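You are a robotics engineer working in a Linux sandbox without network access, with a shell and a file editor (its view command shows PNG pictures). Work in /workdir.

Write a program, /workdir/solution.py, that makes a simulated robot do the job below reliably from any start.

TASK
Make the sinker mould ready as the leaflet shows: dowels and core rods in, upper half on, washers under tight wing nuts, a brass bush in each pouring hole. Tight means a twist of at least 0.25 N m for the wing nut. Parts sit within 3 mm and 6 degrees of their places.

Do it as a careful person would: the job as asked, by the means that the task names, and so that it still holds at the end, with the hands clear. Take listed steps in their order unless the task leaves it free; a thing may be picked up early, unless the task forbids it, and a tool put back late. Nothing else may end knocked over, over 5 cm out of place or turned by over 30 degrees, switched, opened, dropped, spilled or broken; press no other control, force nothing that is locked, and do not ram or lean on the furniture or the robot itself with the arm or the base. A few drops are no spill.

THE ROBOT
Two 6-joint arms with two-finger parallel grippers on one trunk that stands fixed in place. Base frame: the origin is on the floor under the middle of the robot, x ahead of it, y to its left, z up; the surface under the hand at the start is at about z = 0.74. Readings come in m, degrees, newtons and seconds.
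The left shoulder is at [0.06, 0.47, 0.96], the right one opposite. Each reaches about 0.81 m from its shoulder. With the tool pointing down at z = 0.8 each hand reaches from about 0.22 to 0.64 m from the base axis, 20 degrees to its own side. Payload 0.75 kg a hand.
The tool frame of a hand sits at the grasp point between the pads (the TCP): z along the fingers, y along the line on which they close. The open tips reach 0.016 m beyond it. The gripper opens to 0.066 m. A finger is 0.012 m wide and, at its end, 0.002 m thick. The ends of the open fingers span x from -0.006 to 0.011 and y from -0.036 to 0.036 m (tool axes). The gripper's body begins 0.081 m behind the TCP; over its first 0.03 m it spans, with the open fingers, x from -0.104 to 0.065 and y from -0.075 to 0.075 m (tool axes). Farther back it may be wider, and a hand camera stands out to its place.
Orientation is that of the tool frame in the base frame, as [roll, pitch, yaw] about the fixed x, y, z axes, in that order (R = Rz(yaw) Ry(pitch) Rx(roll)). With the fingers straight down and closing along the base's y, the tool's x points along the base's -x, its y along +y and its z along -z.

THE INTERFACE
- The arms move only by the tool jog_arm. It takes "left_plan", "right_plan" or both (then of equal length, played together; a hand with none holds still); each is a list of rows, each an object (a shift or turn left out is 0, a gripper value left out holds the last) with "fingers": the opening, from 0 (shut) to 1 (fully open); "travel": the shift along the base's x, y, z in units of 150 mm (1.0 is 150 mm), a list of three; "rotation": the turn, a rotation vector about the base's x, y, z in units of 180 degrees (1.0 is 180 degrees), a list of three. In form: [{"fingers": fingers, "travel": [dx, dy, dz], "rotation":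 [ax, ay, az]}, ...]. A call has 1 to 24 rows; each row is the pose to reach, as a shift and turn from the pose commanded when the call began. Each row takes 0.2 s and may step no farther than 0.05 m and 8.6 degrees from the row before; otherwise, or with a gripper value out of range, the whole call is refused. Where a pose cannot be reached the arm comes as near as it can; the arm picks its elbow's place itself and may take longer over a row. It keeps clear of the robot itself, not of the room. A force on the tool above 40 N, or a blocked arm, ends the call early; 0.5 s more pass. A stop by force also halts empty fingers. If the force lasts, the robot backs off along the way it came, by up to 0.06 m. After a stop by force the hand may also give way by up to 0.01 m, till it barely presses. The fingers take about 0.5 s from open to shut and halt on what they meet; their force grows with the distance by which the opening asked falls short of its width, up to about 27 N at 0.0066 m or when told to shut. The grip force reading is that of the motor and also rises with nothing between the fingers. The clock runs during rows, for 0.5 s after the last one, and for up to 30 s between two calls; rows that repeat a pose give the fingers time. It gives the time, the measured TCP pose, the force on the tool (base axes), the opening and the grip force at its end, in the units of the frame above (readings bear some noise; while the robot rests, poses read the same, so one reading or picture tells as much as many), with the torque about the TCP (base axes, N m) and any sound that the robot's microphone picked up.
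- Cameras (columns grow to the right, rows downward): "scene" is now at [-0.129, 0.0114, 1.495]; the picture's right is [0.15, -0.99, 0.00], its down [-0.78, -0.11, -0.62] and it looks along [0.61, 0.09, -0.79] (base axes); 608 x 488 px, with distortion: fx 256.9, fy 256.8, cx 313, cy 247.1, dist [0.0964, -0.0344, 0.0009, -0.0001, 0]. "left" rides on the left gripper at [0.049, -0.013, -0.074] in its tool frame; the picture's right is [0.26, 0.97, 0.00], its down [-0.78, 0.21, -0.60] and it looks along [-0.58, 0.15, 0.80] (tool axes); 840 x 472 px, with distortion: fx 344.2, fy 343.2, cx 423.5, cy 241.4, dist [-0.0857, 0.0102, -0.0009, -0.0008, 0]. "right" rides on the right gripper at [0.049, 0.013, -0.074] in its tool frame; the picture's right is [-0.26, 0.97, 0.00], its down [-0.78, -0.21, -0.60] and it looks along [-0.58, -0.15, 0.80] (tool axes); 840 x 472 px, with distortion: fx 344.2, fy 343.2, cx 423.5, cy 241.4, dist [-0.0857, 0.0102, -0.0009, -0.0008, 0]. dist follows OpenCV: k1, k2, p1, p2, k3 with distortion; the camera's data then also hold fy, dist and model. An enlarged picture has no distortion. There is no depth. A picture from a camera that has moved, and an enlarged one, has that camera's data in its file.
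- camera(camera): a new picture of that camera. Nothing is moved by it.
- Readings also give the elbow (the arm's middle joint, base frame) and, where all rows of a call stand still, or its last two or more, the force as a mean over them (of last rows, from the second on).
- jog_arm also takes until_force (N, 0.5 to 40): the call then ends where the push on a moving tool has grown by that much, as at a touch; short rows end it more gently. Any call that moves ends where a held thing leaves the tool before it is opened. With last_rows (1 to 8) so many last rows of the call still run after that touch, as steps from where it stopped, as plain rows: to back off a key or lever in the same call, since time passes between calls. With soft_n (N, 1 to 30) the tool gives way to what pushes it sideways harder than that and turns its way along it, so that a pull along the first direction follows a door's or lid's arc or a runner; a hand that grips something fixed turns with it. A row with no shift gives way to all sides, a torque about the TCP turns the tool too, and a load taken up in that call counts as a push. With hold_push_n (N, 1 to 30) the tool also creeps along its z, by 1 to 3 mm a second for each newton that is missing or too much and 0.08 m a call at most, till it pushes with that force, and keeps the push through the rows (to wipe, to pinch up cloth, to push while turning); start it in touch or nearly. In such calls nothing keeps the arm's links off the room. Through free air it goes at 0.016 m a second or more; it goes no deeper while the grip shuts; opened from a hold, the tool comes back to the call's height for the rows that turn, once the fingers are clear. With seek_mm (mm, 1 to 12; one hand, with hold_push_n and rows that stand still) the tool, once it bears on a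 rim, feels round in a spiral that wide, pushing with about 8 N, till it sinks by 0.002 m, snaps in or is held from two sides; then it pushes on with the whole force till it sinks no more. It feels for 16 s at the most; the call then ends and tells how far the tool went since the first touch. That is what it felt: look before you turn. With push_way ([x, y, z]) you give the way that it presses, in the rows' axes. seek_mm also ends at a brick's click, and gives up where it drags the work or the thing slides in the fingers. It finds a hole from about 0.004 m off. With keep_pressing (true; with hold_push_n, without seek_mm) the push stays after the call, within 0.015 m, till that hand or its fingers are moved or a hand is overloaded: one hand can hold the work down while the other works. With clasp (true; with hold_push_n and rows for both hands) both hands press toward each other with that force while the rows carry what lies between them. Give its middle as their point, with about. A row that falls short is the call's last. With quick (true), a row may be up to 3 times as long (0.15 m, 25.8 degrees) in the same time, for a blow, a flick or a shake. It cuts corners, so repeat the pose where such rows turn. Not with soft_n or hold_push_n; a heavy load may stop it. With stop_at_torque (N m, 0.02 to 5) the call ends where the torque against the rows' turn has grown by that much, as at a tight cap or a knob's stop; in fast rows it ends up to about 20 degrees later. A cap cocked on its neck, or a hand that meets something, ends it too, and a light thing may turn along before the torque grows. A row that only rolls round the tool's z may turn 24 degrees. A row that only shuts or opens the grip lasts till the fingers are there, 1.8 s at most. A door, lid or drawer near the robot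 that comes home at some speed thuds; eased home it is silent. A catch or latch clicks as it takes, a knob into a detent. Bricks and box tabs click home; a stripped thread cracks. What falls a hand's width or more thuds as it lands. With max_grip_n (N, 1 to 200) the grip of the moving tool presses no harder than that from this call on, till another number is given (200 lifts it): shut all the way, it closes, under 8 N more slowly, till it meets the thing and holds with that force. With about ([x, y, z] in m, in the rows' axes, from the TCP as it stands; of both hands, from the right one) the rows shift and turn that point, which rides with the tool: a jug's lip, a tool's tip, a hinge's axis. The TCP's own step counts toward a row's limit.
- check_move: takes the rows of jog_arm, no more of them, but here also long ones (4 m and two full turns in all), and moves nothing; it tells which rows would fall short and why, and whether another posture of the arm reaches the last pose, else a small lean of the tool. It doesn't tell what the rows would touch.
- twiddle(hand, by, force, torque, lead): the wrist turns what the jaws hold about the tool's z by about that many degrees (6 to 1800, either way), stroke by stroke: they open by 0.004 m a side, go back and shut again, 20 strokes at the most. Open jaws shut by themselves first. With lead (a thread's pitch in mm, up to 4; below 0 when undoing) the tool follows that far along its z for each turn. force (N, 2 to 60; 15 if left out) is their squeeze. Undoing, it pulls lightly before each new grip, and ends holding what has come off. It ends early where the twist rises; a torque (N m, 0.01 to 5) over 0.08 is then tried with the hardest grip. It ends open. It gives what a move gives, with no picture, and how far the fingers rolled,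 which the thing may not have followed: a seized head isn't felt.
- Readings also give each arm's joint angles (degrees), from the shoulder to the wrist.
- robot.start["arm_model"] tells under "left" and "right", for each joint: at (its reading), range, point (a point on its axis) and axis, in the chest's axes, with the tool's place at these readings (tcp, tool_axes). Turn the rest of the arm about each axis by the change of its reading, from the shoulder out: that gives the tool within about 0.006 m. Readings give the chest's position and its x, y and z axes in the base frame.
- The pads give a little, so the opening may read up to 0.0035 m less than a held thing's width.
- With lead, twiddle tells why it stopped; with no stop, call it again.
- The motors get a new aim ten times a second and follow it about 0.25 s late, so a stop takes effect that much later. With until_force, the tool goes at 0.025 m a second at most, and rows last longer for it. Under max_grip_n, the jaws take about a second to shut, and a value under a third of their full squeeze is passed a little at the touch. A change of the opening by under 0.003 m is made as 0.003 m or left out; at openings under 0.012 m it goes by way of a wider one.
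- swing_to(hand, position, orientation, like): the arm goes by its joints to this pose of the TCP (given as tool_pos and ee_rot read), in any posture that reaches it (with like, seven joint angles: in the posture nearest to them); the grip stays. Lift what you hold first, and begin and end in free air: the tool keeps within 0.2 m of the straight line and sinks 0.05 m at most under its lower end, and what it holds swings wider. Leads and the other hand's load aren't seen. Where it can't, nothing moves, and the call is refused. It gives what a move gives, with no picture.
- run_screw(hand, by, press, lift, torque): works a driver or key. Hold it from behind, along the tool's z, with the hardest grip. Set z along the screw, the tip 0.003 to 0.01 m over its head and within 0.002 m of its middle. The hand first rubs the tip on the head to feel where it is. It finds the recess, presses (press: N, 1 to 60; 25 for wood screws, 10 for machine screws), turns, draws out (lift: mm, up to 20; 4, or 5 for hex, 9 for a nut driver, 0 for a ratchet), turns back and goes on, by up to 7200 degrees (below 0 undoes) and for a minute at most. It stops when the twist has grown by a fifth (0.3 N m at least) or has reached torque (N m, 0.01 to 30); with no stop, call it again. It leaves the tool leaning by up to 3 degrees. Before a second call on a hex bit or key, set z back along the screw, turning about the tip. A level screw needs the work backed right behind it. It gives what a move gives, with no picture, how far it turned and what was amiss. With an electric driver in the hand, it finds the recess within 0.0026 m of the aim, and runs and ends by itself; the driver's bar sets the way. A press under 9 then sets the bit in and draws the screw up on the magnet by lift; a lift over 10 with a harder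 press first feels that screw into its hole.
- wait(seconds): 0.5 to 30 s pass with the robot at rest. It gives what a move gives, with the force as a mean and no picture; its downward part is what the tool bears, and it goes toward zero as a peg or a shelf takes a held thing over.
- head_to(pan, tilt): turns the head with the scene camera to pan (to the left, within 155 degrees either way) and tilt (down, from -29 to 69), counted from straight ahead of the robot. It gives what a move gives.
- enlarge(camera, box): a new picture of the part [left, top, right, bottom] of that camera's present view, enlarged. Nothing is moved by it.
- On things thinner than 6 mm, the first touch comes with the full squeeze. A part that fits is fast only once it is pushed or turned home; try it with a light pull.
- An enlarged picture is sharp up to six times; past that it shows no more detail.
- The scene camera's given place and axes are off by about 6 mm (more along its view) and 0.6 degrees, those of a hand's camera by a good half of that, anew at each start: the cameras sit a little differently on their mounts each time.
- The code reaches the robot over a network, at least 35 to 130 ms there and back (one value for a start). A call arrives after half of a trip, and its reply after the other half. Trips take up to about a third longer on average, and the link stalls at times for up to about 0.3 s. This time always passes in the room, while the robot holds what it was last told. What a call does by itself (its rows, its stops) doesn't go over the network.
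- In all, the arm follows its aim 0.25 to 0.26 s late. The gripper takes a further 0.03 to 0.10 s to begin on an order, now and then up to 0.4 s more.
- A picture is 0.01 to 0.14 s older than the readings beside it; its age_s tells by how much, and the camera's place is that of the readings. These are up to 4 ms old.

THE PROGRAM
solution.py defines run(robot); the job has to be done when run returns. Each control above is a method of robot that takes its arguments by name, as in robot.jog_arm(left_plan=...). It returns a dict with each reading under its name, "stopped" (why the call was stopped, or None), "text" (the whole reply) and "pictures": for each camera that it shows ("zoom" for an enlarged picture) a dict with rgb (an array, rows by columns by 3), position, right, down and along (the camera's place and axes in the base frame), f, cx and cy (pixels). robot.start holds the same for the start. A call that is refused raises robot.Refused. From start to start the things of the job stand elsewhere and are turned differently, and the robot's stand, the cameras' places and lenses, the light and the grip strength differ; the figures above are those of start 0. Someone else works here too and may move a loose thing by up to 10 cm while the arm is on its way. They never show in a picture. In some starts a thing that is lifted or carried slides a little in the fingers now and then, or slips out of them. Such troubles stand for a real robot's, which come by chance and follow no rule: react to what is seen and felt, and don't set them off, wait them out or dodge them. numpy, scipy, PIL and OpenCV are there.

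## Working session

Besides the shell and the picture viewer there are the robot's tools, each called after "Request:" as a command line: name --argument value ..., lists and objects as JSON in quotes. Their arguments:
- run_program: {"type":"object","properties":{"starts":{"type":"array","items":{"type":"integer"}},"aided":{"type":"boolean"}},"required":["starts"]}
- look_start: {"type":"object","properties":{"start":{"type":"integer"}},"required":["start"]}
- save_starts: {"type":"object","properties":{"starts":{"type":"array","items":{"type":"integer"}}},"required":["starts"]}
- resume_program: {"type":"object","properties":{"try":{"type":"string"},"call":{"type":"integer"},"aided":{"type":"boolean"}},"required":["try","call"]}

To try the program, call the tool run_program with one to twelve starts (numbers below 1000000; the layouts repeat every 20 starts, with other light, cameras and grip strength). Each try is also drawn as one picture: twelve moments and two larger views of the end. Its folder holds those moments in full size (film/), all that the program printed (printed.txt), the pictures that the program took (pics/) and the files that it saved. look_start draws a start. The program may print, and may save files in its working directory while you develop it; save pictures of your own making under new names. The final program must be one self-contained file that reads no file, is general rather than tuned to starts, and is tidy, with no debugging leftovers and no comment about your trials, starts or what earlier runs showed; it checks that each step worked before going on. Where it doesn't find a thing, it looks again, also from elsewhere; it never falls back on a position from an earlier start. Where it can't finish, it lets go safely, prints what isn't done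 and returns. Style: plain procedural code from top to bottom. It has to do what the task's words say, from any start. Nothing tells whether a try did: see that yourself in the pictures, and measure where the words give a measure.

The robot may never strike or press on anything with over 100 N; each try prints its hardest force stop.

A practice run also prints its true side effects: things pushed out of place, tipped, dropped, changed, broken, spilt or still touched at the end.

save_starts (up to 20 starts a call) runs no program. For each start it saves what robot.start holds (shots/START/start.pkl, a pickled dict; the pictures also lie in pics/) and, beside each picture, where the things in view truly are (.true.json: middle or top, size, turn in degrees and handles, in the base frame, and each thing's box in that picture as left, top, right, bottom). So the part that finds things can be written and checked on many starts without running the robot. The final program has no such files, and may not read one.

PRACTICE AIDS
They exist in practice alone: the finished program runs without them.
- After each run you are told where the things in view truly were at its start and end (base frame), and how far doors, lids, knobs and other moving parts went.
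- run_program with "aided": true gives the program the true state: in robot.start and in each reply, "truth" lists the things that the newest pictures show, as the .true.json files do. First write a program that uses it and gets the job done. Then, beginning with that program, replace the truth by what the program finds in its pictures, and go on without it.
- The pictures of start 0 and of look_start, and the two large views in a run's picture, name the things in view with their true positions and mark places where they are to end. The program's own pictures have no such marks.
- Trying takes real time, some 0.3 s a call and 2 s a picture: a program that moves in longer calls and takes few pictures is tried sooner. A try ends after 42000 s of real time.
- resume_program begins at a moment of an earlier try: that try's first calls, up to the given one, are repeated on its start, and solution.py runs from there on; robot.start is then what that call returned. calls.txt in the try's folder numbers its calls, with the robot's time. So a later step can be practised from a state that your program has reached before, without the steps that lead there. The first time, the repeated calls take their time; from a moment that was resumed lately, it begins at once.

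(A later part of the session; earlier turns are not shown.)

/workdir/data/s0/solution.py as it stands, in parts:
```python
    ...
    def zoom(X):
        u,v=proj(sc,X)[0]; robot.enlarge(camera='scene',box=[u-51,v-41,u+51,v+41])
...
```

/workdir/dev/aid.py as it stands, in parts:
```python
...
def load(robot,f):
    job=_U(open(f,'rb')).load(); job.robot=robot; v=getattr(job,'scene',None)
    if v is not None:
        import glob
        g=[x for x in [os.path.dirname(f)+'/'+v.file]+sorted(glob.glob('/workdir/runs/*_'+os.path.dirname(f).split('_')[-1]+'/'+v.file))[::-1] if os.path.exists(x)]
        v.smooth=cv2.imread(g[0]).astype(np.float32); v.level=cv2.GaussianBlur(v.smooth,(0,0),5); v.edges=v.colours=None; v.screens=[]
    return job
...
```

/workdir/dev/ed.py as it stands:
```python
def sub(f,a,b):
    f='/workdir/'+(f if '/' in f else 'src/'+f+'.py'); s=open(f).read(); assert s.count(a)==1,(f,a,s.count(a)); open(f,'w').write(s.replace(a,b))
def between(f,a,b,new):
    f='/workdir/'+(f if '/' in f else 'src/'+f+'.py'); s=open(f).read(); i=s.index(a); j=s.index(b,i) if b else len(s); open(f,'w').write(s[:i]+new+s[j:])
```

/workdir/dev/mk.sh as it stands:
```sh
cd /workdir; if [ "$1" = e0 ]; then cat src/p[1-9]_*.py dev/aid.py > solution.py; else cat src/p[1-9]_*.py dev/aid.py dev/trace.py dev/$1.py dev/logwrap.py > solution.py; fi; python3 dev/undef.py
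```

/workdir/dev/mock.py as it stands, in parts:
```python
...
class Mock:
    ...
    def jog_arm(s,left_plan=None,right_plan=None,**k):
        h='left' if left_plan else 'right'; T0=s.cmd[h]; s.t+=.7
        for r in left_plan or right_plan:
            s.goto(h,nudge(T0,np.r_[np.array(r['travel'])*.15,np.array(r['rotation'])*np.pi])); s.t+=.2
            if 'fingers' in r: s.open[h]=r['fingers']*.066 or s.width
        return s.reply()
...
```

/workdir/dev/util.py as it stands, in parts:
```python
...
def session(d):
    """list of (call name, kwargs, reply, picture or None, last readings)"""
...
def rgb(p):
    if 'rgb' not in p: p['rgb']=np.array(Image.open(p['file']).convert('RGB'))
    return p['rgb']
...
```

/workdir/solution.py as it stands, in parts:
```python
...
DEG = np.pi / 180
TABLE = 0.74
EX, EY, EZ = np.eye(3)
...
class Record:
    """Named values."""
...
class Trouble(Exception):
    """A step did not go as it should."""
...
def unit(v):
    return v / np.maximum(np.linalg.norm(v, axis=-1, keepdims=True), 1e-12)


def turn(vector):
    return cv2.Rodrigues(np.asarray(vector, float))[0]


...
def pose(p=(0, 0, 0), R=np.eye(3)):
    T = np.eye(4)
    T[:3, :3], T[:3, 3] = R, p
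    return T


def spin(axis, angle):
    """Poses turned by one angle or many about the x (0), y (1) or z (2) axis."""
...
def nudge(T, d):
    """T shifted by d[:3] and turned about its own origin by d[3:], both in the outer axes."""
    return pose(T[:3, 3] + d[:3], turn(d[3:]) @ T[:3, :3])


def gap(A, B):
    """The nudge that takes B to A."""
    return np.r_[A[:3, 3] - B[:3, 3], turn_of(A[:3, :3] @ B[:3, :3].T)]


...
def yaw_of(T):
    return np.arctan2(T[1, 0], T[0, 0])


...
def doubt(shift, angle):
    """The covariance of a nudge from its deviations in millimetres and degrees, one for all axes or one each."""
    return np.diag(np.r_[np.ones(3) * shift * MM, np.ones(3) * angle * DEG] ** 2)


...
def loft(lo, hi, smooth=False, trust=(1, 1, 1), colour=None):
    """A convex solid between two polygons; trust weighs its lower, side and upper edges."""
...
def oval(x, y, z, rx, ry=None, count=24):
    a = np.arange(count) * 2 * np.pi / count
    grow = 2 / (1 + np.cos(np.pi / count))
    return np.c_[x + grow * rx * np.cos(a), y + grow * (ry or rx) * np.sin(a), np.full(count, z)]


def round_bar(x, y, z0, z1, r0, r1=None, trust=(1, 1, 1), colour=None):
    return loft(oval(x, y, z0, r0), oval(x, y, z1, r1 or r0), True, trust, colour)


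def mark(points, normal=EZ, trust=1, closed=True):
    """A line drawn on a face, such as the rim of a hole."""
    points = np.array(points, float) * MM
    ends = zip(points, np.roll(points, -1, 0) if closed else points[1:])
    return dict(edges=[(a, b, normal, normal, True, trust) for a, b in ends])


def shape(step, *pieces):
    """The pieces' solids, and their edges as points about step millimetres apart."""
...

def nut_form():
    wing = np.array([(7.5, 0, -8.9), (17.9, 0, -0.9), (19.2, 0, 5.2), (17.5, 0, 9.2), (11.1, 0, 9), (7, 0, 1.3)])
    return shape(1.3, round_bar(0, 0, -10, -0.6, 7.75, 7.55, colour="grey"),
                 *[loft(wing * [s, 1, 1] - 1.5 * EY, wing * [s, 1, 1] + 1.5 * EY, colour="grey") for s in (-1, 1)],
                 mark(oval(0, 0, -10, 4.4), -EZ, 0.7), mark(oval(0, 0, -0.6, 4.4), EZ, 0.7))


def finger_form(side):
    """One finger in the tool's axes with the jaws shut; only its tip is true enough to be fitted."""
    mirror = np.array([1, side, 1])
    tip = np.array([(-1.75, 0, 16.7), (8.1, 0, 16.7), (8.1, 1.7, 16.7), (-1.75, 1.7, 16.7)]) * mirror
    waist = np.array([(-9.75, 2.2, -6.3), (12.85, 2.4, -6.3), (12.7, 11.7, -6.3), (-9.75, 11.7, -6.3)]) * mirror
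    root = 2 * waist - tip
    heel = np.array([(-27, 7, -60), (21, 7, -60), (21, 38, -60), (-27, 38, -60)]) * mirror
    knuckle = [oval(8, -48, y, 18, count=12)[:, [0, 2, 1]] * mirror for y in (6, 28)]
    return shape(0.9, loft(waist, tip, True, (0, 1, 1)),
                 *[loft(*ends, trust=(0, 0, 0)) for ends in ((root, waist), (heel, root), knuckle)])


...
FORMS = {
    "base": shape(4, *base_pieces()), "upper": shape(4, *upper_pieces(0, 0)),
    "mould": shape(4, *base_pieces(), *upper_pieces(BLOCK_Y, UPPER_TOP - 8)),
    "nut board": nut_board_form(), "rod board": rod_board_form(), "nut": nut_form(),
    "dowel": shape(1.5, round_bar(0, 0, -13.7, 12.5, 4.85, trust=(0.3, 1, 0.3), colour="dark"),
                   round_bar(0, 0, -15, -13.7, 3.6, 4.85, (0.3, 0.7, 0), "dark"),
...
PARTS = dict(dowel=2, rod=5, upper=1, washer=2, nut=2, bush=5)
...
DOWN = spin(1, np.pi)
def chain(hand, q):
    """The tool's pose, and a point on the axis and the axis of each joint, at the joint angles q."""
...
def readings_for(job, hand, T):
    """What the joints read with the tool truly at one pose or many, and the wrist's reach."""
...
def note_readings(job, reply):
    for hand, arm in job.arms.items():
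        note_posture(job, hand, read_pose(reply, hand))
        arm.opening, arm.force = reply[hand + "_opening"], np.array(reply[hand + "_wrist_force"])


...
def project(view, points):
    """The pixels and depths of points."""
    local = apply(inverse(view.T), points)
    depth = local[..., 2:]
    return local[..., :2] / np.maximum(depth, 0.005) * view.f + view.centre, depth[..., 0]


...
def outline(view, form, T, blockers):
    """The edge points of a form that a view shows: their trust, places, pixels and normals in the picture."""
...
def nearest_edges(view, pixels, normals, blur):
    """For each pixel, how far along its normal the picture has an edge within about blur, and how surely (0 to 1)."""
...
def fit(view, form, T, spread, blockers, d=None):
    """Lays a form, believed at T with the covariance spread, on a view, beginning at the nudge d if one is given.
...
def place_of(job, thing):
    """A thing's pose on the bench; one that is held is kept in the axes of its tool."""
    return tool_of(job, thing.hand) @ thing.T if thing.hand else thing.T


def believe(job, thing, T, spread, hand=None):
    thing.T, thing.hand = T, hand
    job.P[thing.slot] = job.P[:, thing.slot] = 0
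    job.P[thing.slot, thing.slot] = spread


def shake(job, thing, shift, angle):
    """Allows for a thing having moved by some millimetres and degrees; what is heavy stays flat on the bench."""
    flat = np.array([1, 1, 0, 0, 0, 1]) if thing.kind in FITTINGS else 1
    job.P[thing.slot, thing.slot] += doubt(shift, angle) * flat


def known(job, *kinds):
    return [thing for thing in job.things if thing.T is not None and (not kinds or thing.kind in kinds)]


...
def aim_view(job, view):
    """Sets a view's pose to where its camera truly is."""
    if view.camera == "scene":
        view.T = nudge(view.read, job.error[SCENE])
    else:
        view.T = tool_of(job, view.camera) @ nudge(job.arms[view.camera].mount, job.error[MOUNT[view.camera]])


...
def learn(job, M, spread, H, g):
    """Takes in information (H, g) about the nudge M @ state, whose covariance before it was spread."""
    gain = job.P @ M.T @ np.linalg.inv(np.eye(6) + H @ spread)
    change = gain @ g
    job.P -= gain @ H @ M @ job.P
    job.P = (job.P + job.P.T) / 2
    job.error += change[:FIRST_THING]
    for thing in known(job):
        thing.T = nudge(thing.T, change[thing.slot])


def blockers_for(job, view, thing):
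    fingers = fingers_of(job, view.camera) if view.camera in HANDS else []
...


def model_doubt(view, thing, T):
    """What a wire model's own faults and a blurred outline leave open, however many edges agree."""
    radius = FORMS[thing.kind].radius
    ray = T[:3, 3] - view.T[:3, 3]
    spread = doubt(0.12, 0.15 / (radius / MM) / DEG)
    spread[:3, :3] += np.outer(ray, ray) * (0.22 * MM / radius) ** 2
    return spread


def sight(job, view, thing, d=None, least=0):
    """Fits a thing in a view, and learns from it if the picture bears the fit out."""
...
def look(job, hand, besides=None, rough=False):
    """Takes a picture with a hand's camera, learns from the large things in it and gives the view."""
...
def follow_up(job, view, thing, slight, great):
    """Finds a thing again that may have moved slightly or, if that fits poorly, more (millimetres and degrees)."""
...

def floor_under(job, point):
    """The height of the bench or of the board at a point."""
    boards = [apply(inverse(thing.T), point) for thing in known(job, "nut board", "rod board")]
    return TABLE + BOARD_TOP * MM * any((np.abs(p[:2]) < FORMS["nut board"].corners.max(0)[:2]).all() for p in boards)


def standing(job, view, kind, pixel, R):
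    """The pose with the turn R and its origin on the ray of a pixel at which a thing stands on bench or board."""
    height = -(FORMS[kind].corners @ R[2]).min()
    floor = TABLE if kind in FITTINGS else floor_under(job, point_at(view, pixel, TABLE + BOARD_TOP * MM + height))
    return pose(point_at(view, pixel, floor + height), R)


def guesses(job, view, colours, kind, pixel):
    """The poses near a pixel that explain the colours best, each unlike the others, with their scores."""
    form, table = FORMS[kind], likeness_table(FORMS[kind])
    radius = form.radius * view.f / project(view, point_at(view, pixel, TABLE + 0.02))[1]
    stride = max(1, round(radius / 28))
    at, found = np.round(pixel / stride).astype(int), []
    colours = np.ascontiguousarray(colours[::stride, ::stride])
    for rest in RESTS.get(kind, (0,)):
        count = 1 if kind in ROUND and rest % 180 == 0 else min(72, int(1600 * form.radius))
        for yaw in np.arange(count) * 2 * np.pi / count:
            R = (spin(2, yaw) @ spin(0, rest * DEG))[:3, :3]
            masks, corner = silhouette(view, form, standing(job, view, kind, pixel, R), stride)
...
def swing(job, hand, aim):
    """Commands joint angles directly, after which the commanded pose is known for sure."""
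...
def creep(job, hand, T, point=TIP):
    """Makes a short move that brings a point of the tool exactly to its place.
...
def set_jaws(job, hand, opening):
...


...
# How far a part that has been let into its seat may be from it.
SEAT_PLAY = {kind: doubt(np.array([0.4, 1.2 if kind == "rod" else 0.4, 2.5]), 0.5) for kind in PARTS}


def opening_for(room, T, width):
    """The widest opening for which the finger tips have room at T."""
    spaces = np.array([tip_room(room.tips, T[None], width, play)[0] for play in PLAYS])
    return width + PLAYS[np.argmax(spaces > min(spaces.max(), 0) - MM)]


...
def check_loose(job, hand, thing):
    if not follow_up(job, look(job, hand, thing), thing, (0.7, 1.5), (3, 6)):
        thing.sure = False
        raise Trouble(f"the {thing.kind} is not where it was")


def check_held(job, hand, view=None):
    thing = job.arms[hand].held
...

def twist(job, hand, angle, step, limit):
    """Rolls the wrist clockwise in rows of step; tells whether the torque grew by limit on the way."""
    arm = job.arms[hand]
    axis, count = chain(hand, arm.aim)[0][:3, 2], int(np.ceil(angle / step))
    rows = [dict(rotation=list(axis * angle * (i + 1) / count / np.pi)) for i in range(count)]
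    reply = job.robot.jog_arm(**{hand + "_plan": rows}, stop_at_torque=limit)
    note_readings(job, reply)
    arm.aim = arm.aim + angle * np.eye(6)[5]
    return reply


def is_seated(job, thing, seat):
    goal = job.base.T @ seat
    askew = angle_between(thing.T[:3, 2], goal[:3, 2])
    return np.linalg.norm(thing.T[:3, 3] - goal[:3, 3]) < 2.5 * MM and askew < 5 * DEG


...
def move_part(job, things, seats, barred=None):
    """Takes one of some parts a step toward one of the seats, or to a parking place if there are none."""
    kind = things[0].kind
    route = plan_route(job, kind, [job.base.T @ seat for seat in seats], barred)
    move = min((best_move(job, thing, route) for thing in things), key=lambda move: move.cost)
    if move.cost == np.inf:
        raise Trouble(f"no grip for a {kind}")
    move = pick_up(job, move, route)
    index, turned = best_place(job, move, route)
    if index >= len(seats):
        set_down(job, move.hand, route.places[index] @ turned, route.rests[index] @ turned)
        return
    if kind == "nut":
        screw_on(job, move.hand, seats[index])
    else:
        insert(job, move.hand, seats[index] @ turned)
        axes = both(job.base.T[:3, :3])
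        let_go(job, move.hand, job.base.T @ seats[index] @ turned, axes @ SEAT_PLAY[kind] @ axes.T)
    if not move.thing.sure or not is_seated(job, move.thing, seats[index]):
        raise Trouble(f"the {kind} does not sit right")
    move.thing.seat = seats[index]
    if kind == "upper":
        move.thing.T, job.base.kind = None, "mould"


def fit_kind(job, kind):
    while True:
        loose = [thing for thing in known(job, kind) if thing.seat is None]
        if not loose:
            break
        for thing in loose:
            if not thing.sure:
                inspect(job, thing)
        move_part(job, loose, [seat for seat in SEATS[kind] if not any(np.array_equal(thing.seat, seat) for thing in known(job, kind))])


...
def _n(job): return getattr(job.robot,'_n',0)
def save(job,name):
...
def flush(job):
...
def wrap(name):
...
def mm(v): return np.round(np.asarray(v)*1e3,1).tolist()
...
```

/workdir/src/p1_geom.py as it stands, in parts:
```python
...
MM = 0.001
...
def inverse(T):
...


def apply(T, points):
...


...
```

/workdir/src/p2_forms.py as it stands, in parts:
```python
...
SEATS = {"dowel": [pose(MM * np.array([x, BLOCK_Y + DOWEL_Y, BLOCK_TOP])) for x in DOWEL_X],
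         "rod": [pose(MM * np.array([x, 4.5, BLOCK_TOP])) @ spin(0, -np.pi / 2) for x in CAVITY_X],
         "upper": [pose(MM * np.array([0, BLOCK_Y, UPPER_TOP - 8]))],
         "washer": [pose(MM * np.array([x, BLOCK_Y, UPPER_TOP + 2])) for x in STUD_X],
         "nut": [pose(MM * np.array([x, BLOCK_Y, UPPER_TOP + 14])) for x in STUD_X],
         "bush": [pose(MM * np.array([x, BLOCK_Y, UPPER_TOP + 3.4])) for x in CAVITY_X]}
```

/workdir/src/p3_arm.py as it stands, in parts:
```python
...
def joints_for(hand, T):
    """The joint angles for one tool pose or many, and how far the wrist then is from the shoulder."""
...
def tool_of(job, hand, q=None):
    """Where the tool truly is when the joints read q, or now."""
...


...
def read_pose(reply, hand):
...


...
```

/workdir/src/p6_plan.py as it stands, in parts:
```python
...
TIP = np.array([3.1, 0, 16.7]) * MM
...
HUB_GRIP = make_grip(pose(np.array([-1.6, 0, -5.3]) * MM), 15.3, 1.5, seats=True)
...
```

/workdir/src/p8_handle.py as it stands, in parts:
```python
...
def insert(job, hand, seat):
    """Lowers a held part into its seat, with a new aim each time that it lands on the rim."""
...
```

```bash
cd /workdir; python3 - <<'E'
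import sys; sys.path.insert(0,'dev')
from replay import *
a=[cv2.imread(f'runs/030_start55/v{i}.jpg') for i in (42,50,82)]
cv2.imwrite('m.png',np.vstack([x[100:420] for x in a]))
L=pickle.load(open('runs/030_start55/log.pkl','rb')); job=load(None,'runs/030_start55/c79.pkl')
S=job.base.T@SEATS['nut'][1]
for i,(n,k,d) in enumerate(L):
    if not(30<i<80) or 'left_tool_pos' not in d: continue
    T=inverse(S)@tool_of(job,'left',joints_for('left',read_pose(d,'left'))[0]); s=(apply(T,TIP)/MM).round(1).tolist(),d['left_opening'],d['left_wrist_force'][2]
    print(i,n,s,round(k['position'][2]-d['left_tool_pos'][2],4) if n=='swing_to' else '',[(t['centre'],t['yaw'],t['tilt']) for t in d.get('truth',[]) if 'wing' in t['name']][:1])
print([t for t in d['truth'] if 'wing' in t['name']])
print(job.arms['left'].held.T[:3,3]/MM, inverse(HUB_GRIP.T)[:3,3]/MM)
E
```

```text
32 jog_arm ([-154.5, 1.1, 7.7], 0.0258, 3.6)  []
34 jog_arm ([-154.2, 1.3, 7.1], 0.0258, 4.0)  []
35 swing_to ([-153.4, 1.4, 2.2], 0.0258, 1.1) 0.0148 []
36 swing_to ([-153.5, 0.9, -1.9], 0.0258, 0.3) 0.015 []
37 swing_to ([-153.1, 1.9, -7.0], 0.0258, 0.3) 0.016 []
38 swing_to ([-153.4, 1.3, -8.3], 0.0258, 1.1) 0.0142 []
39 swing_to ([-153.8, 1.0, -9.6], 0.0258, 1.1) 0.0145 []
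40 jog_arm ([-154.0, 0.8, -9.8], 0.0148, 4.4)  []
41 jog_arm ([-152.0, 1.7, 33.4], 0.0148, -6.2)  []
43 jog_arm ([-47.9, -1.8, 27.5], 0.0148, -2.0)  [([0.33, 0.098, 0.835], -133.0, 3)]
44 jog_arm ([-1.2, -0.6, 24.6], 0.0148, -3.3)  [([0.31, 0.142, 0.832], -75.0, 1)]
46 jog_arm ([-0.4, 0.9, 5.4], 0.0148, 3.9)  [([0.308, 0.142, 0.813], -74.0, 2)]
47 swing_to ([0.1, 0.8, 7.0], 0.0148, -3.4) 0.0134 [([0.308, 0.142, 0.815], -74.0, 3)]
48 swing_to ([-1.4, 0.2, 5.9], 0.0148, -0.1) 0.0075 [([0.309, 0.141, 0.814], -74.0, 2)]
49 swing_to ([-1.4, 0.9, 3.6], 0.0148, 0.7) 0.0068 [([0.308, 0.141, 0.811], -72.0, 2)]
51 swing_to ([-0.1, 0.6, 7.4], 0.0147, -2.4) 0.0123 [([0.309, 0.141, 0.812], -72.0, 0)]
52 swing_to ([-1.6, 0.8, 6.0], 0.0139, 5.1) 0.0068 [([0.309, 0.141, 0.81], -54.0, 1)]
53 swing_to ([-1.8, 0.8, 5.3], 0.0139, 8.2) 0.0045 [([0.309, 0.141, 0.81], -54.0, 0)]
54 swing_to ([-1.0, 0.9, 6.2], 0.0139, -3.2) 0.0115 [([0.308, 0.142, 0.811], -54.0, 0)]
55 swing_to ([-1.6, 0.6, 5.6], 0.0139, 7.6) 0.0052 [([0.309, 0.141, 0.81], -54.0, 0)]
56 swing_to ([-1.7, 0.7, 5.4], 0.0139, 10.2) 0.0023 [([0.309, 0.141, 0.81], -54.0, 0)]
57 swing_to ([-0.9, 0.7, 5.3], 0.0139, 3.2) 0.0065 [([0.309, 0.142, 0.81], -53.0, 0)]
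58 swing_to ([-1.3, 0.6, 5.2], 0.0139, 10.6) 0.0036 [([0.309, 0.141, 0.81], -54.0, 0)]
59 swing_to ([-1.3, 0.5, 4.9], 0.0139, 11.6) -0.0031 [([0.309, 0.141, 0.81], -53.0, 0)]
60 swing_to ([-1.5, 0.5, 5.1], 0.0139, 8.7) 0.0052 [([0.309, 0.141, 0.81], -53.0, 0)]
61 swing_to ([-1.5, 0.5, 5.0], 0.0139, 10.9) 0.0023 [([0.309, 0.141, 0.81], -53.0, 0)]
62 swing_to ([-1.7, 0.4, 4.6], 0.0139, 14.7) -0.0004 [([0.309, 0.141, 0.81], -53.0, 0)]
63 swing_to ([-1.0, 0.6, 4.5], 0.0139, 6.2) 0.0002 [([0.309, 0.142, 0.81], -53.0, 1)]
64 swing_to ([-1.5, 0.4, 4.2], 0.0139, 10.7) 0.0017 [([0.309, 0.141, 0.81], -53.0, 0)]
65 swing_to ([-1.7, 0.4, 3.9], 0.0139, 14.6) -0.0011 [([0.309, 0.141, 0.81], -53.0, 0)]
66 swing_to ([-1.7, 0.5, 4.0], 0.0139, 7.0) 0.0037 [([0.309, 0.141, 0.81], -53.0, 0)]
67 swing_to ([-1.0, 0.9, 3.6], 0.0139, 9.8) -0.0029 [([0.308, 0.142, 0.81], -53.0, 0)]
68 swing_to ([-2.0, 0.5, 2.8], 0.0139, 14.5) -0.001 [([0.309, 0.141, 0.81], -53.0, 0)]
69 swing_to ([-1.4, 0.8, 2.9], 0.0139, 4.6) 0.0044 [([0.308, 0.142, 0.81], -53.0, 0)]
70 swing_to ([-1.5, 0.9, 2.6], 0.0139, 9.4) 0.0017 [([0.308, 0.142, 0.81], -53.0, 0)]
71 swing_to ([-1.7, 0.8, 2.4], 0.0139, 13.3) -0.005 [([0.308, 0.142, 0.81], -53.0, 0)]
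72 swing_to ([-2.3, 0.6, 0.1], 0.0139, 13.5) -0.0023 [([0.309, 0.141, 0.81], -53.0, 0)]
73 swing_to ([-2.0, 0.6, -2.0], 0.014, 15.4) -0.0072 [([0.309, 0.141, 0.81], -53.0, 0)]
74 swing_to ([-2.7, 0.5, -5.9], 0.0139, 13.7) -0.0023 [([0.309, 0.141, 0.81], -53.0, 0)]
75 jog_arm ([-0.2, 4.1, -6.4], 0.0139, 10.0)  [([0.308, 0.141, 0.81], -116.0, 0)]
76 jog_arm ([3.5, 3.3, -6.8], 0.0139, 7.6)  [([0.308, 0.141, 0.809], -180.0, 0)]
77 jog_arm ([4.5, -0.5, -7.1], 0.0139, 8.0)  [([0.308, 0.141, 0.809], 117.0, 0)]
78 jog_arm ([1.5, -3.1, -7.3], 0.0139, 5.1)  [([0.308, 0.141, 0.809], 52.0, 0)]
79 jog_arm ([-2.0, -1.4, -7.6], 0.0139, 2.5)  [([0.308, 0.141, 0.809], -12.0, 0)]
[{'name': 'wing nut', 'centre': [0.32, 0.182, 0.808], 'size': [0.038, 0.016, 0.02], 'yaw': -4.0, 'tilt': 0, 'foot_top_z': [0.798, 0.818]}]
[ 1.69 -0.39  8.47] [1.5 0.  9.9]
```

View /workdir/m.png

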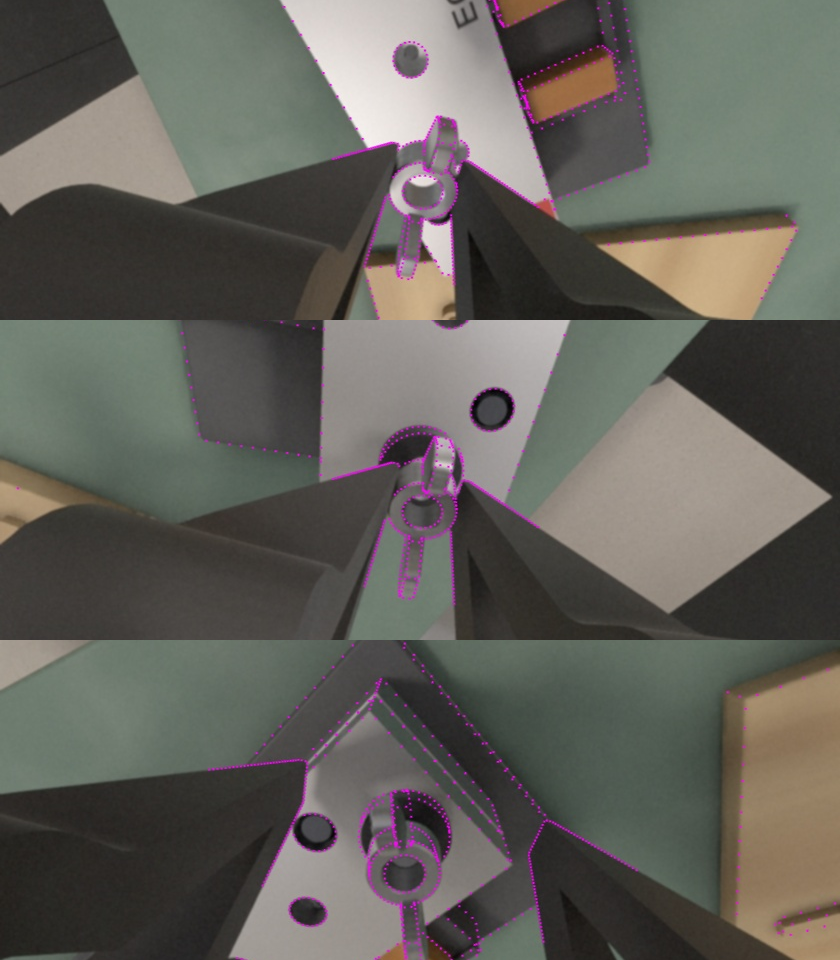

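```bash
cd /workdir; ls runs/030_start55/pics | head -40 | tr '\n' ' '; cat dev/util.py | head -40; python3 - <<'E'
import sys; sys.path.insert(0,'dev')
from replay import *
ims=[]
for f,(x,y) in (('030_start55/v4',(420,250)),('030_start55/v16',(400,270)),('030_start55/v26',(470,230)),('030_start55/v33',(420,250)),('030_start55/v42',(425,290)),('024_start55/v5',(430,280))):
    ims.append(cv2.resize(cv2.imread(f'runs/{f}.jpg')[y-90:y+90,x-90:x+90],None,fx=2.4,fy=2.4,interpolation=cv2.INTER_CUBIC))
cv2.imwrite('m.png',np.vstack([np.hstack(ims[:3]),np.hstack(ims[3:])]))
E
```

```text
480_zoom.json 480_zoom.png 482_zoom.json 482_zoom.png 484_zoom.json 484_zoom.png 493_zoom.json 493_zoom.png 496_zoom.json 496_zoom.png 507_zoom.json 507_zoom.png 512_zoom.json 512_zoom.png 514_zoom.json 514_zoom.png 523_zoom.json 523_zoom.png 526_zoom.json 526_zoom.png 532_zoom.json 532_zoom.png 565_zoom.json 565_zoom.png 570_zoom.json 570_zoom.png 575_zoom.json 575_zoom.png import numpy as np, json, cv2, glob
from PIL import Image
def load(f):
    p=json.load(open(f.replace('.png','.json')))
    for k in ('position','right','down','along','dist'):
        if k in p: p[k]=np.array(p[k],float)
    p['rgb']=np.array(Image.open(f).convert('RGB')); return p
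def proj(p,X):
    R=np.array([p['right'],p['down'],p['along']]); c=(np.atleast_2d(X)-p['position'])@R.T
    x=c[:,:2]/c[:,2:]
    if 'dist' in p:
        r2=(x**2).sum(1,keepdims=True); d=p['dist']; x=x*(1+d[0]*r2+d[1]*r2**2)
    return x*[p['f'],p.get('fy',p['f'])]+[p['cx'],p['cy']]
def ortho(pics,x0,x1,y0,y1,res,z):
    xs=np.arange(x1,x0,-res); ys=np.arange(y1,y0,-res)
    X,Y=np.meshgrid(xs,ys,indexing='ij'); P=np.c_[X.ravel(),Y.ravel(),np.full(X.size,z)]
    out=np.zeros(X.shape+(3,),np.uint8)
    for p in pics:
        uv=proj(p,P).reshape(X.shape+(2,)).astype(np.float32)
        h,w=p['rgb'].shape[:2]
        ok=(uv[...,0]>1)&(uv[...,0]<w-2)&(uv[...,1]>1)&(uv[...,1]<h-2)
        out[ok]=cv2.remap(p['rgb'],uv[...,0],uv[...,1],cv2.INTER_LINEAR)[ok]
    return out
def montage(ims,n,f='/workdir/m.png'):
    h=max(i.shape[0] for i in ims); w=max(i.shape[1] for i in ims)
    W=np.zeros((h*((len(ims)+n-1)//n),w*n,3),np.uint8)
    for k,i in enumerate(ims): W[(k//n)*h:(k//n)*h+i.shape[0],(k%n)*w:(k%n)*w+i.shape[1]]=i
    Image.fromarray(W).save(f)
import pickle,os
def session(d):
    """list of (call name, kwargs, reply, picture or None, last readings)"""
    L=pickle.load(open(d+'/log.pkl','rb')); fs=sorted(f for f in glob.glob(d+'/pics/*.png') if not os.path.basename(f).startswith('000'))
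    fs.sort(key=lambda f:int(os.path.basename(f).split('_')[0]))
    out=[];last=L[0][2];k=0
    for n,kw,r in L[1:]:
        if 'left_tool_pos' in r: last=r
        if n in('camera','enlarge'):
            p=dict(list(r['pictures'].values())[0]); p['file']=fs[k]; k+=1; p['cam']=kw['camera']; p['read']=last; p['zoom']=n=='enlarge'; out.append(p)
    return out,L
def rgb(p):
```

View /workdir/m.png

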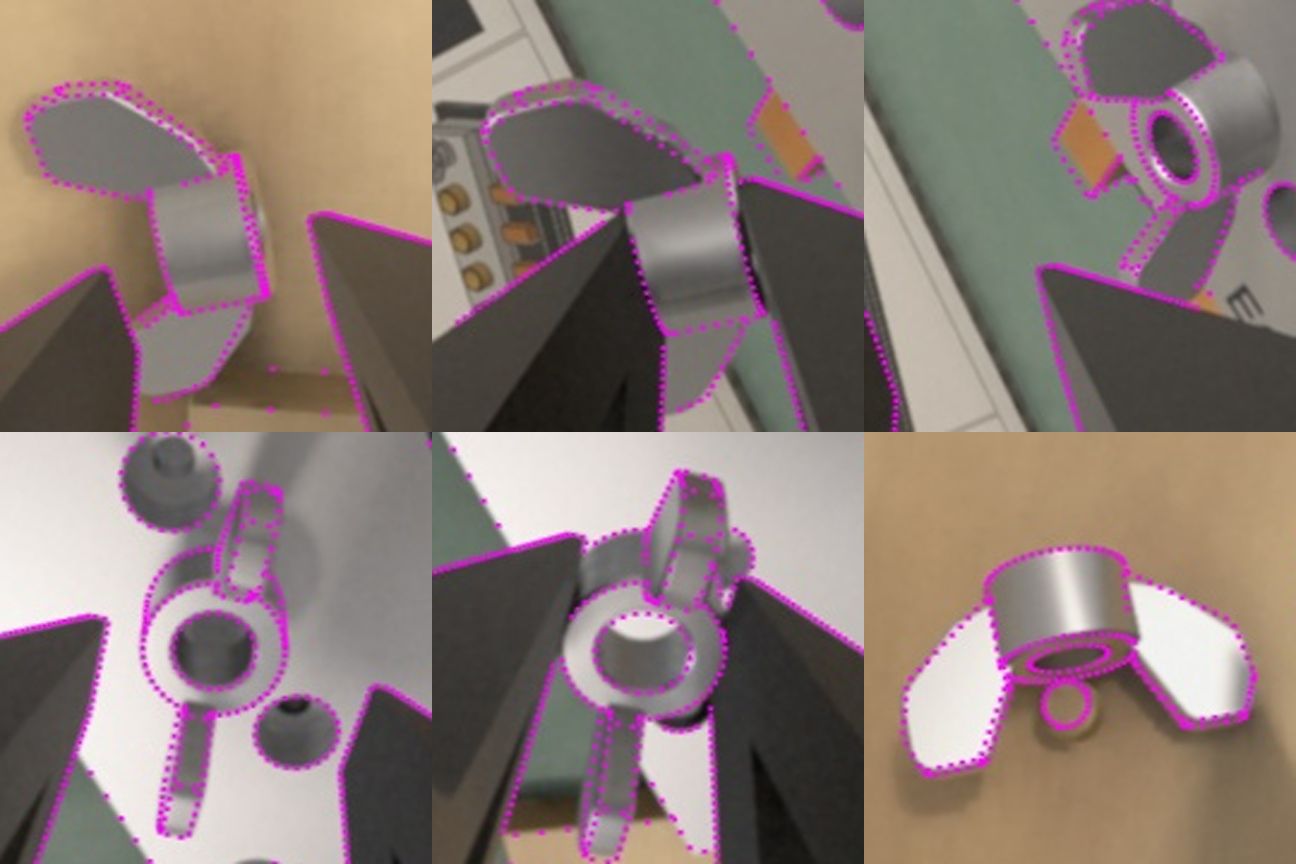

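```bash
cd /workdir; cat > dev/nutfit2.py <<'E'
import sys; sys.path.insert(0,'/workdir/dev')
from replay import *
import solution as S
from scipy.optimize import least_squares
def views(run,ck,calls,pick):
    P,L=session(f'/workdir/runs/{run}'); idx=[i for i,e in enumerate(L) if e[0]=='enlarge']; P=P[-len(idx):]
    fs=sorted(glob.glob(f'/workdir/runs/{run}/pics/*zoom.png'))[-len(idx):]
    job=load(None,ck); out=[]
    for i,p,f in zip(idx,P,fs):
        if i>max(calls): break
        if i<min(calls): continue
        p['file']=f; rgb(p); note_readings(job,p['read'])
        job.robot=Record(enlarge=lambda **k:dict(pictures=dict(zoom=p)))
        v=look(job,p['cam']); nut=pick(job); shake(job,nut,1.5,4); f=sight(job,v,nut); aim_view(job,v)
        if i in calls and f and f.good: out.append((v,nut.T.copy(),blockers_for(job,v,nut),job.base.T[2,3]))
    return out
near=lambda x,y:lambda job:min(known(job,'nut'),key=lambda t:np.linalg.norm(t.T[:2,3]-[x,y]))
V=views('030_start55','runs/030_start55/c0.pkl',[2,4],near(.449,-.288))+views('024_start55','runs/024_start55/c0.pkl',[3,5],near(.38,-.26))
V+=views('026_start55','runs/030_start55/c0.pkl',[2,4],near(.38,-.26))+views('026_start55','runs/030_start55/c0.pkl',[17,19],near(.449,-.288))
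V+=views('030_start55','runs/030_start55/c26.pkl',[26,31,33],near(.364,0))
print(len(V),[(round(T[2,3]*1e3,1),round(T[2,2],2)) for _,T,_,_ in V])
p0=np.array([7.75,7.55,-.6,4.4,1.5, 7.5,-8.9,17.9,-.9,19.2,5.2,17.5,9.2,11.1,9,7,1.3])
def form(p):
    wing=np.c_[p[5::2],np.zeros(6),p[6::2]]
    return shape(1.3,round_bar(0,0,-10,p[2],p[0],p[1]),*[loft(wing*[s,1,1]-p[4]*EY,wing*[s,1,1]+p[4]*EY) for s in(-1,1)],mark(oval(0,0,-10,p[3]),-EZ,.7),mark(oval(0,0,p[2],p[3]),EZ,.7))
def rest(T,p):
    z=T[:3,2]
    if z[2]>.7: return pose([*T[:2,3],TABLE+.058],turn(np.cross(z,EZ))@T[:3,:3])
    h=unit(z*[1,1,0]); return pose([*T[:2,3],TABLE+.012+p[0]*MM],turn(np.cross(z,h))@T[:3,:3])
def placed(T,d,p):
    T=rest(rest(T,p),p); return pose([d[0]*MM,d[1]*MM,0])@nudge(T,np.r_[0,0,0,0,0,d[2]*DEG])@spin(2,d[3]*DEG*(T[2,2]<.7))
p=p0.copy(); ds=np.zeros((len(V),4))
for k,(v,T,b,_) in enumerate(V):
    ray=T[:3,3]-v.T[:3,3]; ds[k,:2]=(ray/ray[2]*(rest(T,p)[2,3]-T[2,3]))[:2]/MM
for it,blur in enumerate((3,3,2.5,2,2,1.5,1.5,1.5)):
    F=form(p); obs=[]
    for (v,T,b,_),d in zip(V,ds):
        Tp=placed(T,d,p); tr,pts,px,nm=outline(v,F,Tp,b); off,sure=nearest_edges(v,px,nm,blur)
        loc=apply(inverse(Tp),pts); idx=np.array([np.linalg.norm(F.point-x,axis=1).argmin() for x in loc]); obs.append((idx,px+off[:,None]*nm,nm,tr*sure))
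    J=[]
    for i in range(len(p)):
        for e in (.02,-.02,.002):
            q=p.copy(); q[i]+=e; G=form(q)
            if G.point.shape==F.point.shape and np.abs(G.point-F.point).max()<1e-4: J.append((G.point-F.point)/e); break
        else: J.append(0*F.point)
    J=np.array(J)
    def res(x):
        dp=x[:len(p)]; pts=F.point+np.tensordot(dp,J,1); r=[(p+dp-p0)*.7,x[len(p):]*.02]
        for (v,T,b,_),d,(idx,px,nm,w) in zip(V,ds+x[len(p):].reshape(-1,4),obs): r.append(((project(v,apply(placed(T,d,p+dp),pts[idx]))[0]-px)*nm).sum(1)*np.sqrt(w))
        return np.concatenate(r)
    R=least_squares(res,np.zeros(len(p)+ds.size)); p=p+R.x[:len(p)]; ds+=R.x[len(p):].reshape(-1,4); print(round(R.cost),p.round(2))
for F in (FORMS['nut'],form(p)):
    out=[]
    for (v,T,b,_),d in zip(V,ds):
        Tp=placed(T,d,p); f=fit(v,F,Tp,doubt(3,5),b,np.zeros(6)); f=fit(v,F,Tp,doubt(3,5),b,f.d); out.append((round(f.d[2]/MM,1),round(f.support,2)))
    print([(float(a),float(b)) for a,b in out])
E
bash dev/mk.sh e0; python3 dev/nutfit2.py
```

```text
UNDEFINED screw_on in move_part
11 [(np.float64(760.1), np.float64(0.06)), (np.float64(760.1), np.float64(0.08)), (np.float64(759.0), np.float64(0.0)), (np.float64(759.2), np.float64(0.02)), (np.float64(760.2), np.float64(0.07)), (np.float64(760.6), np.float64(0.11)), (np.float64(761.0), np.float64(0.08)), (np.float64(761.4), np.float64(0.13)), (np.float64(798.1), np.float64(1.0)), (np.float64(799.9), np.float64(1.0)), (np.float64(800.7), np.float64(1.0))]
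938 [ 7.56  7.61 -0.7   4.5   1.64  7.74 -8.48 17.99 -0.72 19.16  5.03 17.43  9.09 11.31  9.23  6.98  0.94]
888 [ 7.48  7.63 -0.69  4.55  1.69  7.99 -8.17 18.03 -0.6  19.14  4.99 17.36  9.12 11.52  9.44  6.84  0.74]
772 [ 7.47  7.68 -0.66  4.56  1.72  8.16 -8.04 18.05 -0.51 19.16  5.   17.34  9.16 11.63  9.56  6.77  0.66]
656 [ 7.53  7.72 -0.64  4.55  1.75  8.24 -7.98 18.08 -0.44 19.15  5.03 17.34  9.18 11.69  9.58  6.74  0.68]
647 [ 7.58  7.73 -0.62  4.55  1.76  8.25 -7.94 18.08 -0.43 19.14  5.04 17.33  9.2  11.73  9.59  6.69  0.63]
570 [ 7.69  7.75 -0.62  4.54  1.8   8.24 -7.94 18.14 -0.4  19.12  5.11 17.34  9.2  11.72  9.53  6.69  0.65]
567 [ 7.76  7.77 -0.62  4.55  1.82  8.2  -7.95 18.16 -0.38 19.09  5.2  17.33  9.21 11.7   9.49  6.69  0.66]
558 [ 7.79  7.79 -0.63  4.55  1.83  8.19 -7.96 18.18 -0.38 19.06  5.33 17.29  9.22 11.68  9.47  6.68  0.61]
[(-1.1, 0.75), (2.5, 0.72), (-1.4, 0.78), (-0.1, 0.75), (-0.8, 0.82), (0.5, 0.78), (1.2, 0.81), (1.2, 0.71), (1.5, 0.72), (4.1, 0.76), (3.5, 0.73)]
[(-1.3, 0.74), (1.8, 0.72), (-1.9, 0.78), (-0.5, 0.77), (-0.3, 0.82), (-0.5, 0.8), (1.1, 0.82), (1.1, 0.74), (1.0, 0.73), (3.5, 0.77), (2.2, 0.75)]
```

```bash
cd /workdir
python3 - <<'E'
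import sys; sys.path.insert(0,'dev')
from ed import *
between('p2_forms','def nut_form','def finger_form','''def nut_form():
    wing = np.array([(7.5, 0, -8.5), (18.2, 0, -0.4), (19.1, 0, 5.3), (17.3, 0, 9.2), (11.7, 0, 9.5), (6.7, 0, 0.6)])
    return shape(1.3, round_bar(0, 0, -10, -0.6, 7.8, colour="grey"),
                 *[loft(wing * [s, 1, 1] - 1.8 * EY, wing * [s, 1, 1] + 1.8 * EY, colour="grey") for s in (-1, 1)],
                 mark(oval(0, 0, -10, 4.55), -EZ, 0.7), mark(oval(0, 0, -0.6, 4.55), EZ, 0.7))


''')
sub('p4_see','''    spread[:3, :3] += np.outer(ray, ray) * (0.22 * MM / radius) ** 2''','''    spread[:3, :3] += np.outer(ray, ray) * ((1.5 if thing.kind == "nut" else 0.22) * MM / radius) ** 2''')
sub('p4_see','''        thing.T = nudge(thing.T, change[thing.slot])''','''        thing.T = nudge(thing.T, change[thing.slot]) if thing.seat is None else job.base.T @ thing.seat''')
between('p5_find','def floor_under','def standing','''def floor_under(job, point):
    """The height of the bench, of a board or of the closed mould at a point."""
    for thing in known(job, "nut board", "rod board", "mould"):
        top = FORMS[thing.kind].solids[-2 if thing.kind == "mould" else 0]["corners"]
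        local = apply(inverse(thing.T), point)[:2]
        if (local > top.min(0)[:2]).all() and (local < top.max(0)[:2]).all():
            return TABLE + top[:, 2].max()
    return TABLE


def settle(job, nut):
    """A nut shows its distance badly; one that is seen about standing or lying on the ground is taken to do so."""
    up, slot = nut.T[:3, 2], np.eye(len(job.P))[nut.slot]
    stands = up[2] > 0.7
    rest = pose(nut.T[:3, 3], turn(np.cross(up, EZ if stands else unit(up * [1, 1, 0]))) @ nut.T[:3, :3])
    rest[2, 3] = floor_under(job, nut.T[:3, 3]) + (10 if stands else 7.8) * MM
    d, tilting = gap(rest, nut.T), unit(np.cross(up, EZ))
    if abs(d[2]) < 4 * MM and np.linalg.norm(d[3:]) < 10 * DEG:
        H = np.diag([0, 0, 1 / (0.3 * MM) ** 2, 0, 0, 0])
        H[3:, 3:] = (np.diag([1, 1, 0]) if stands else np.outer(tilting, tilting)) / DEG ** 2
        learn(job, slot, job.P[nut.slot, nut.slot], H, H @ d)


''')
sub('p8_handle','''        raise Trouble(f"the {thing.kind} is not where it was")
''','''        raise Trouble(f"the {thing.kind} is not where it was")
    if thing.kind == "nut":
        settle(job, thing)
''')
between('p8_handle','def twist','def is_seated','''def on_stud(job, hand, nut, seat):
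    """Looks at a nut on its stud and gives its height over the seat."""
    local, view = inverse(job.base.T @ seat) @ nut.T, look(job, hand, job.base)
    if not follow_up(job, view, job.base, (0.2, 0.1), (2.5, 1.5)):
        raise Trouble("the mould is not where it was")
    for height, angle, least in ((0.6, 8, 0.6), (2, 45, 0)):
        spread = doubt(np.array([0.1, 0.1, height]), np.array([0.3, 0.3, angle]))
        believe(job, nut, job.base.T @ seat @ pose(local[2, 3] * EZ) @ spin(2, yaw_of(local)), spread)
        found = sight(job, view, nut, least=least)
        if found and found.good:
            return nut.T[2, 3] - (job.base.T @ seat)[2, 3]
    raise Trouble("the nut is not on its stud")


def straddle(job, hand, nut, seat):
    """Sets the open hand on the stud's axis, square to the wings and with a stroke ahead of it."""
    arm = job.arms[hand]
    for _ in range(4):
        T = job.base.T @ seat @ spin(2, yaw_of(inverse(job.base.T) @ nut.T)) @ DOWN @ pose(4 * MM * EZ - TIP * EZ)
        roll = readings_for(job, hand, T)[0][5]
        wanted = (roll - STROKE_END + STROKE + 20 * DEG) % np.pi + STROKE_END - STROKE - 20 * DEG
        if abs(wanted - arm.q[5]) > 15 * DEG:
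            swing(job, hand, np.r_[arm.aim[:5], wanted])
        off = apply(tool_of(job, hand), TIP * EZ) - apply(T, TIP * EZ)
        if np.linalg.norm(off * [1, 1, 0.5]) < 1.5 * MM:
            break
        creep(job, hand, T @ spin(2, wanted - roll), TIP * EZ)


def twist(job, hand, end, step, torque):
    """Rolls the wrist clockwise up to the angle end, step by step; tells whether it met the torque on the way."""
    arm = job.arms[hand]
    while arm.aim[5] < end - DEG:
        axis, angles = chain(hand, arm.aim)[0][:3, 2], np.arange(step, min(end - arm.aim[5] + step / 2, 3), step)[:24]
        if not len(angles):
            break
        reply = job.robot.jog_arm(**{hand + "_plan": [dict(rotation=list(axis * a / np.pi)) for a in angles]},
                                  stop_at_torque=torque)
        note_readings(job, reply)
        arm.aim = arm.aim + angles[-1] * np.eye(6)[5]
        if reply["stopped"]:
            arm.aim[5] = arm.q[5]
            return True
    return False


def screw_on(job, hand, seat):
    """Starts a held nut on its stud, runs it down by its wings between loose fingers and tightens it."""
    arm = job.arms[hand]
    nut = arm.held
    roll = readings_for(job, hand, job.base.T @ seat @ inverse(nut.T))[0][5]
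    insert(job, hand, seat @ spin(2, roll + STROKE_END))
    twist(job, hand, STROKE_END, 8 * DEG, 0.4)
    believe(job, nut, job.base.T @ seat @ pose(7 * MM * EZ) @ spin(2, yaw_of(inverse(job.base.T) @ place_of(job, nut))), doubt(1, 1))
    arm.held, nut.sure = None, False
    set_jaws(job, hand, CLEAR_OF_WINGS)
    creep(job, hand, tool_of(job, hand))
    on_stud(job, hand, nut, seat)
    for _ in range(24):
        straddle(job, hand, nut, seat)
        height = on_stud(job, hand, nut, seat)
        straddle(job, hand, nut, seat)
        set_jaws(job, hand, ROUND_HUB)
        hard = twist(job, hand, STROKE_END, (8 if height > 2.5 * MM else 3) * DEG, 0.3)
        nut.T = pose(nut.T[:3, 3]) @ spin(2, yaw_of(tool_of(job, hand)) + WING_PLAY)
        if hard:
            break
        set_jaws(job, hand, CLEAR_OF_WINGS)
    return hard


''')
sub('p8_handle','def opening_for','''# The wrist's strokes on a wing nut: the fingers go some way before they meet the wings.
WING_PLAY = 43 * DEG
STROKE, STROKE_END = np.pi + WING_PLAY, 160 * DEG
ROUND_HUB, CLEAR_OF_WINGS = 22 * MM, 58 * MM


def opening_for''')
sub('p8_handle','for kind in PARTS}\n\n\n# The wrist','for kind in PARTS}\n# The wrist')
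sub('p9_job','move.thing.seat = seats[index]','move.thing.seat = inverse(job.base.T) @ move.thing.T')
sub('p9_job','''        move_part(job, loose, [seat for seat in SEATS[kind] if not any(np.array_equal(thing.seat, seat) for thing in known(job, kind))])''','''        move_part(job, loose, free_seats(job, kind))''')
sub('p9_job','def fit_kind','''def free_seats(job, kind):
    taken = [thing.seat for thing in job.things if thing.kind == kind and thing.seat is not None]
    return [seat for seat in SEATS[kind] if all(np.linalg.norm(gap(seat, other)[:3]) > 0.01 for other in taken)]


def fit_kind''')
E
cat > dev/e8.py <<'E'
def tn(job,hand):
    r=[e[2] for e in job.robot._log if 'left_tool_pos' in e[2]][-1]; arm=job.arms[hand]; T=tool_of(job,hand)
    seat=min(SEATS['nut'],key=lambda s:np.linalg.norm((job.base.T@s-T)[:3,3])); g=(job.base.T@seat)[:3,3]
    t=sorted([t for t in r.get('truth',[]) if t['name']=='wing nut'],key=lambda t:np.linalg.norm(t['centre']-g))[:1]
    P(job,'  q6 %.1f lag %.2f'%(arm.q[5]/DEG,(arm.aim[5]-arm.q[5])/DEG),'Mz',r[hand+'_moment'][2],'F',arm.force,'o',r[hand+'_opening'],'axis',mm(apply(inverse(job.base.T@seat)@T,TIP*EZ)),[(x['centre'],x['yaw'],x['tilt']) for x in t],r['stopped'] or '')
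@wrap('twist')
def _(old,job,hand,*a): tn(job,hand); r=old(job,hand,*a); tn(job,hand); return r
@wrap('on_stud')
def _(old,job,hand,nut,seat):
    y=yaw_of(nut.T); r=old(job,hand,nut,seat); P(job,'on stud %.1f yaw %.0f (%.0f)'%(r/MM,yaw_of(nut.T)/DEG,y/DEG)); return r
@wrap('screw_on')
def _(old,job,hand,seat):
    old(job,hand,seat); arm=job.arms[hand]; flush(job); save(job,f'c{_n(job)}')
    for k in range(6): swing(job,hand,arm.aim+np.eye(6)[5]*1.0*DEG*(1+(k==0))); tn(job,hand)
    for k in range(6):
        r=job.robot.jog_arm(**{hand+'_plan':[dict(rotation=[0,0,i*3/180]) for i in range(1,25)]},stop_at_torque=.12); note_readings(job,r); tn(job,hand)
        if r['stopped']: break
    swing(job,hand,np.r_[arm.aim[:5],arm.q[5]])
    for k in range(8): swing(job,hand,arm.aim-np.eye(6)[5]*1.5*DEG); tn(job,hand)
    raise Trouble('enough')
def run(robot):
    job=load(robot,'/workdir/runs/030_start55/c26.pkl')
    for t in job.things:
        if t.seat is not None and t.T is not None: t.seat=inverse(job.base.T)@t.T
    try: fit_kind(job,'nut')
    finally: flush(job); save(job,f'c{_n(job)}')
E
bash dev/mk.sh e8; python3 -c "
from solution import *
print([ (s['corners'].min(0)*1e3).round().tolist()+(s['corners'].max(0)*1e3).round().tolist() for s in FORMS['mould'].solids])"
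```

```text
[[-130.0, -55.0, 0.0, 130.0, 55.0, 10.0], [-84.0, -45.0, 10.0, 84.0, -8.0, 25.0], [-120.0, -8.0, 10.0, 120.0, 44.0, 32.0], [-84.0, -45.0, 25.0, 84.0, -42.0, 28.0], [-110.0, 14.0, 32.0, -102.0, 22.0, 60.0], [102.0, 14.0, 32.0, 110.0, 22.0, 60.0], [-120.0, -8.0, 32.0, 120.0, 44.0, 48.0], [-120.0, -8.0, 47.0, 120.0, 44.0, 48.0], [-112.0, -8.0, 47.0, -100.0, 1.0, 48.0]]
```

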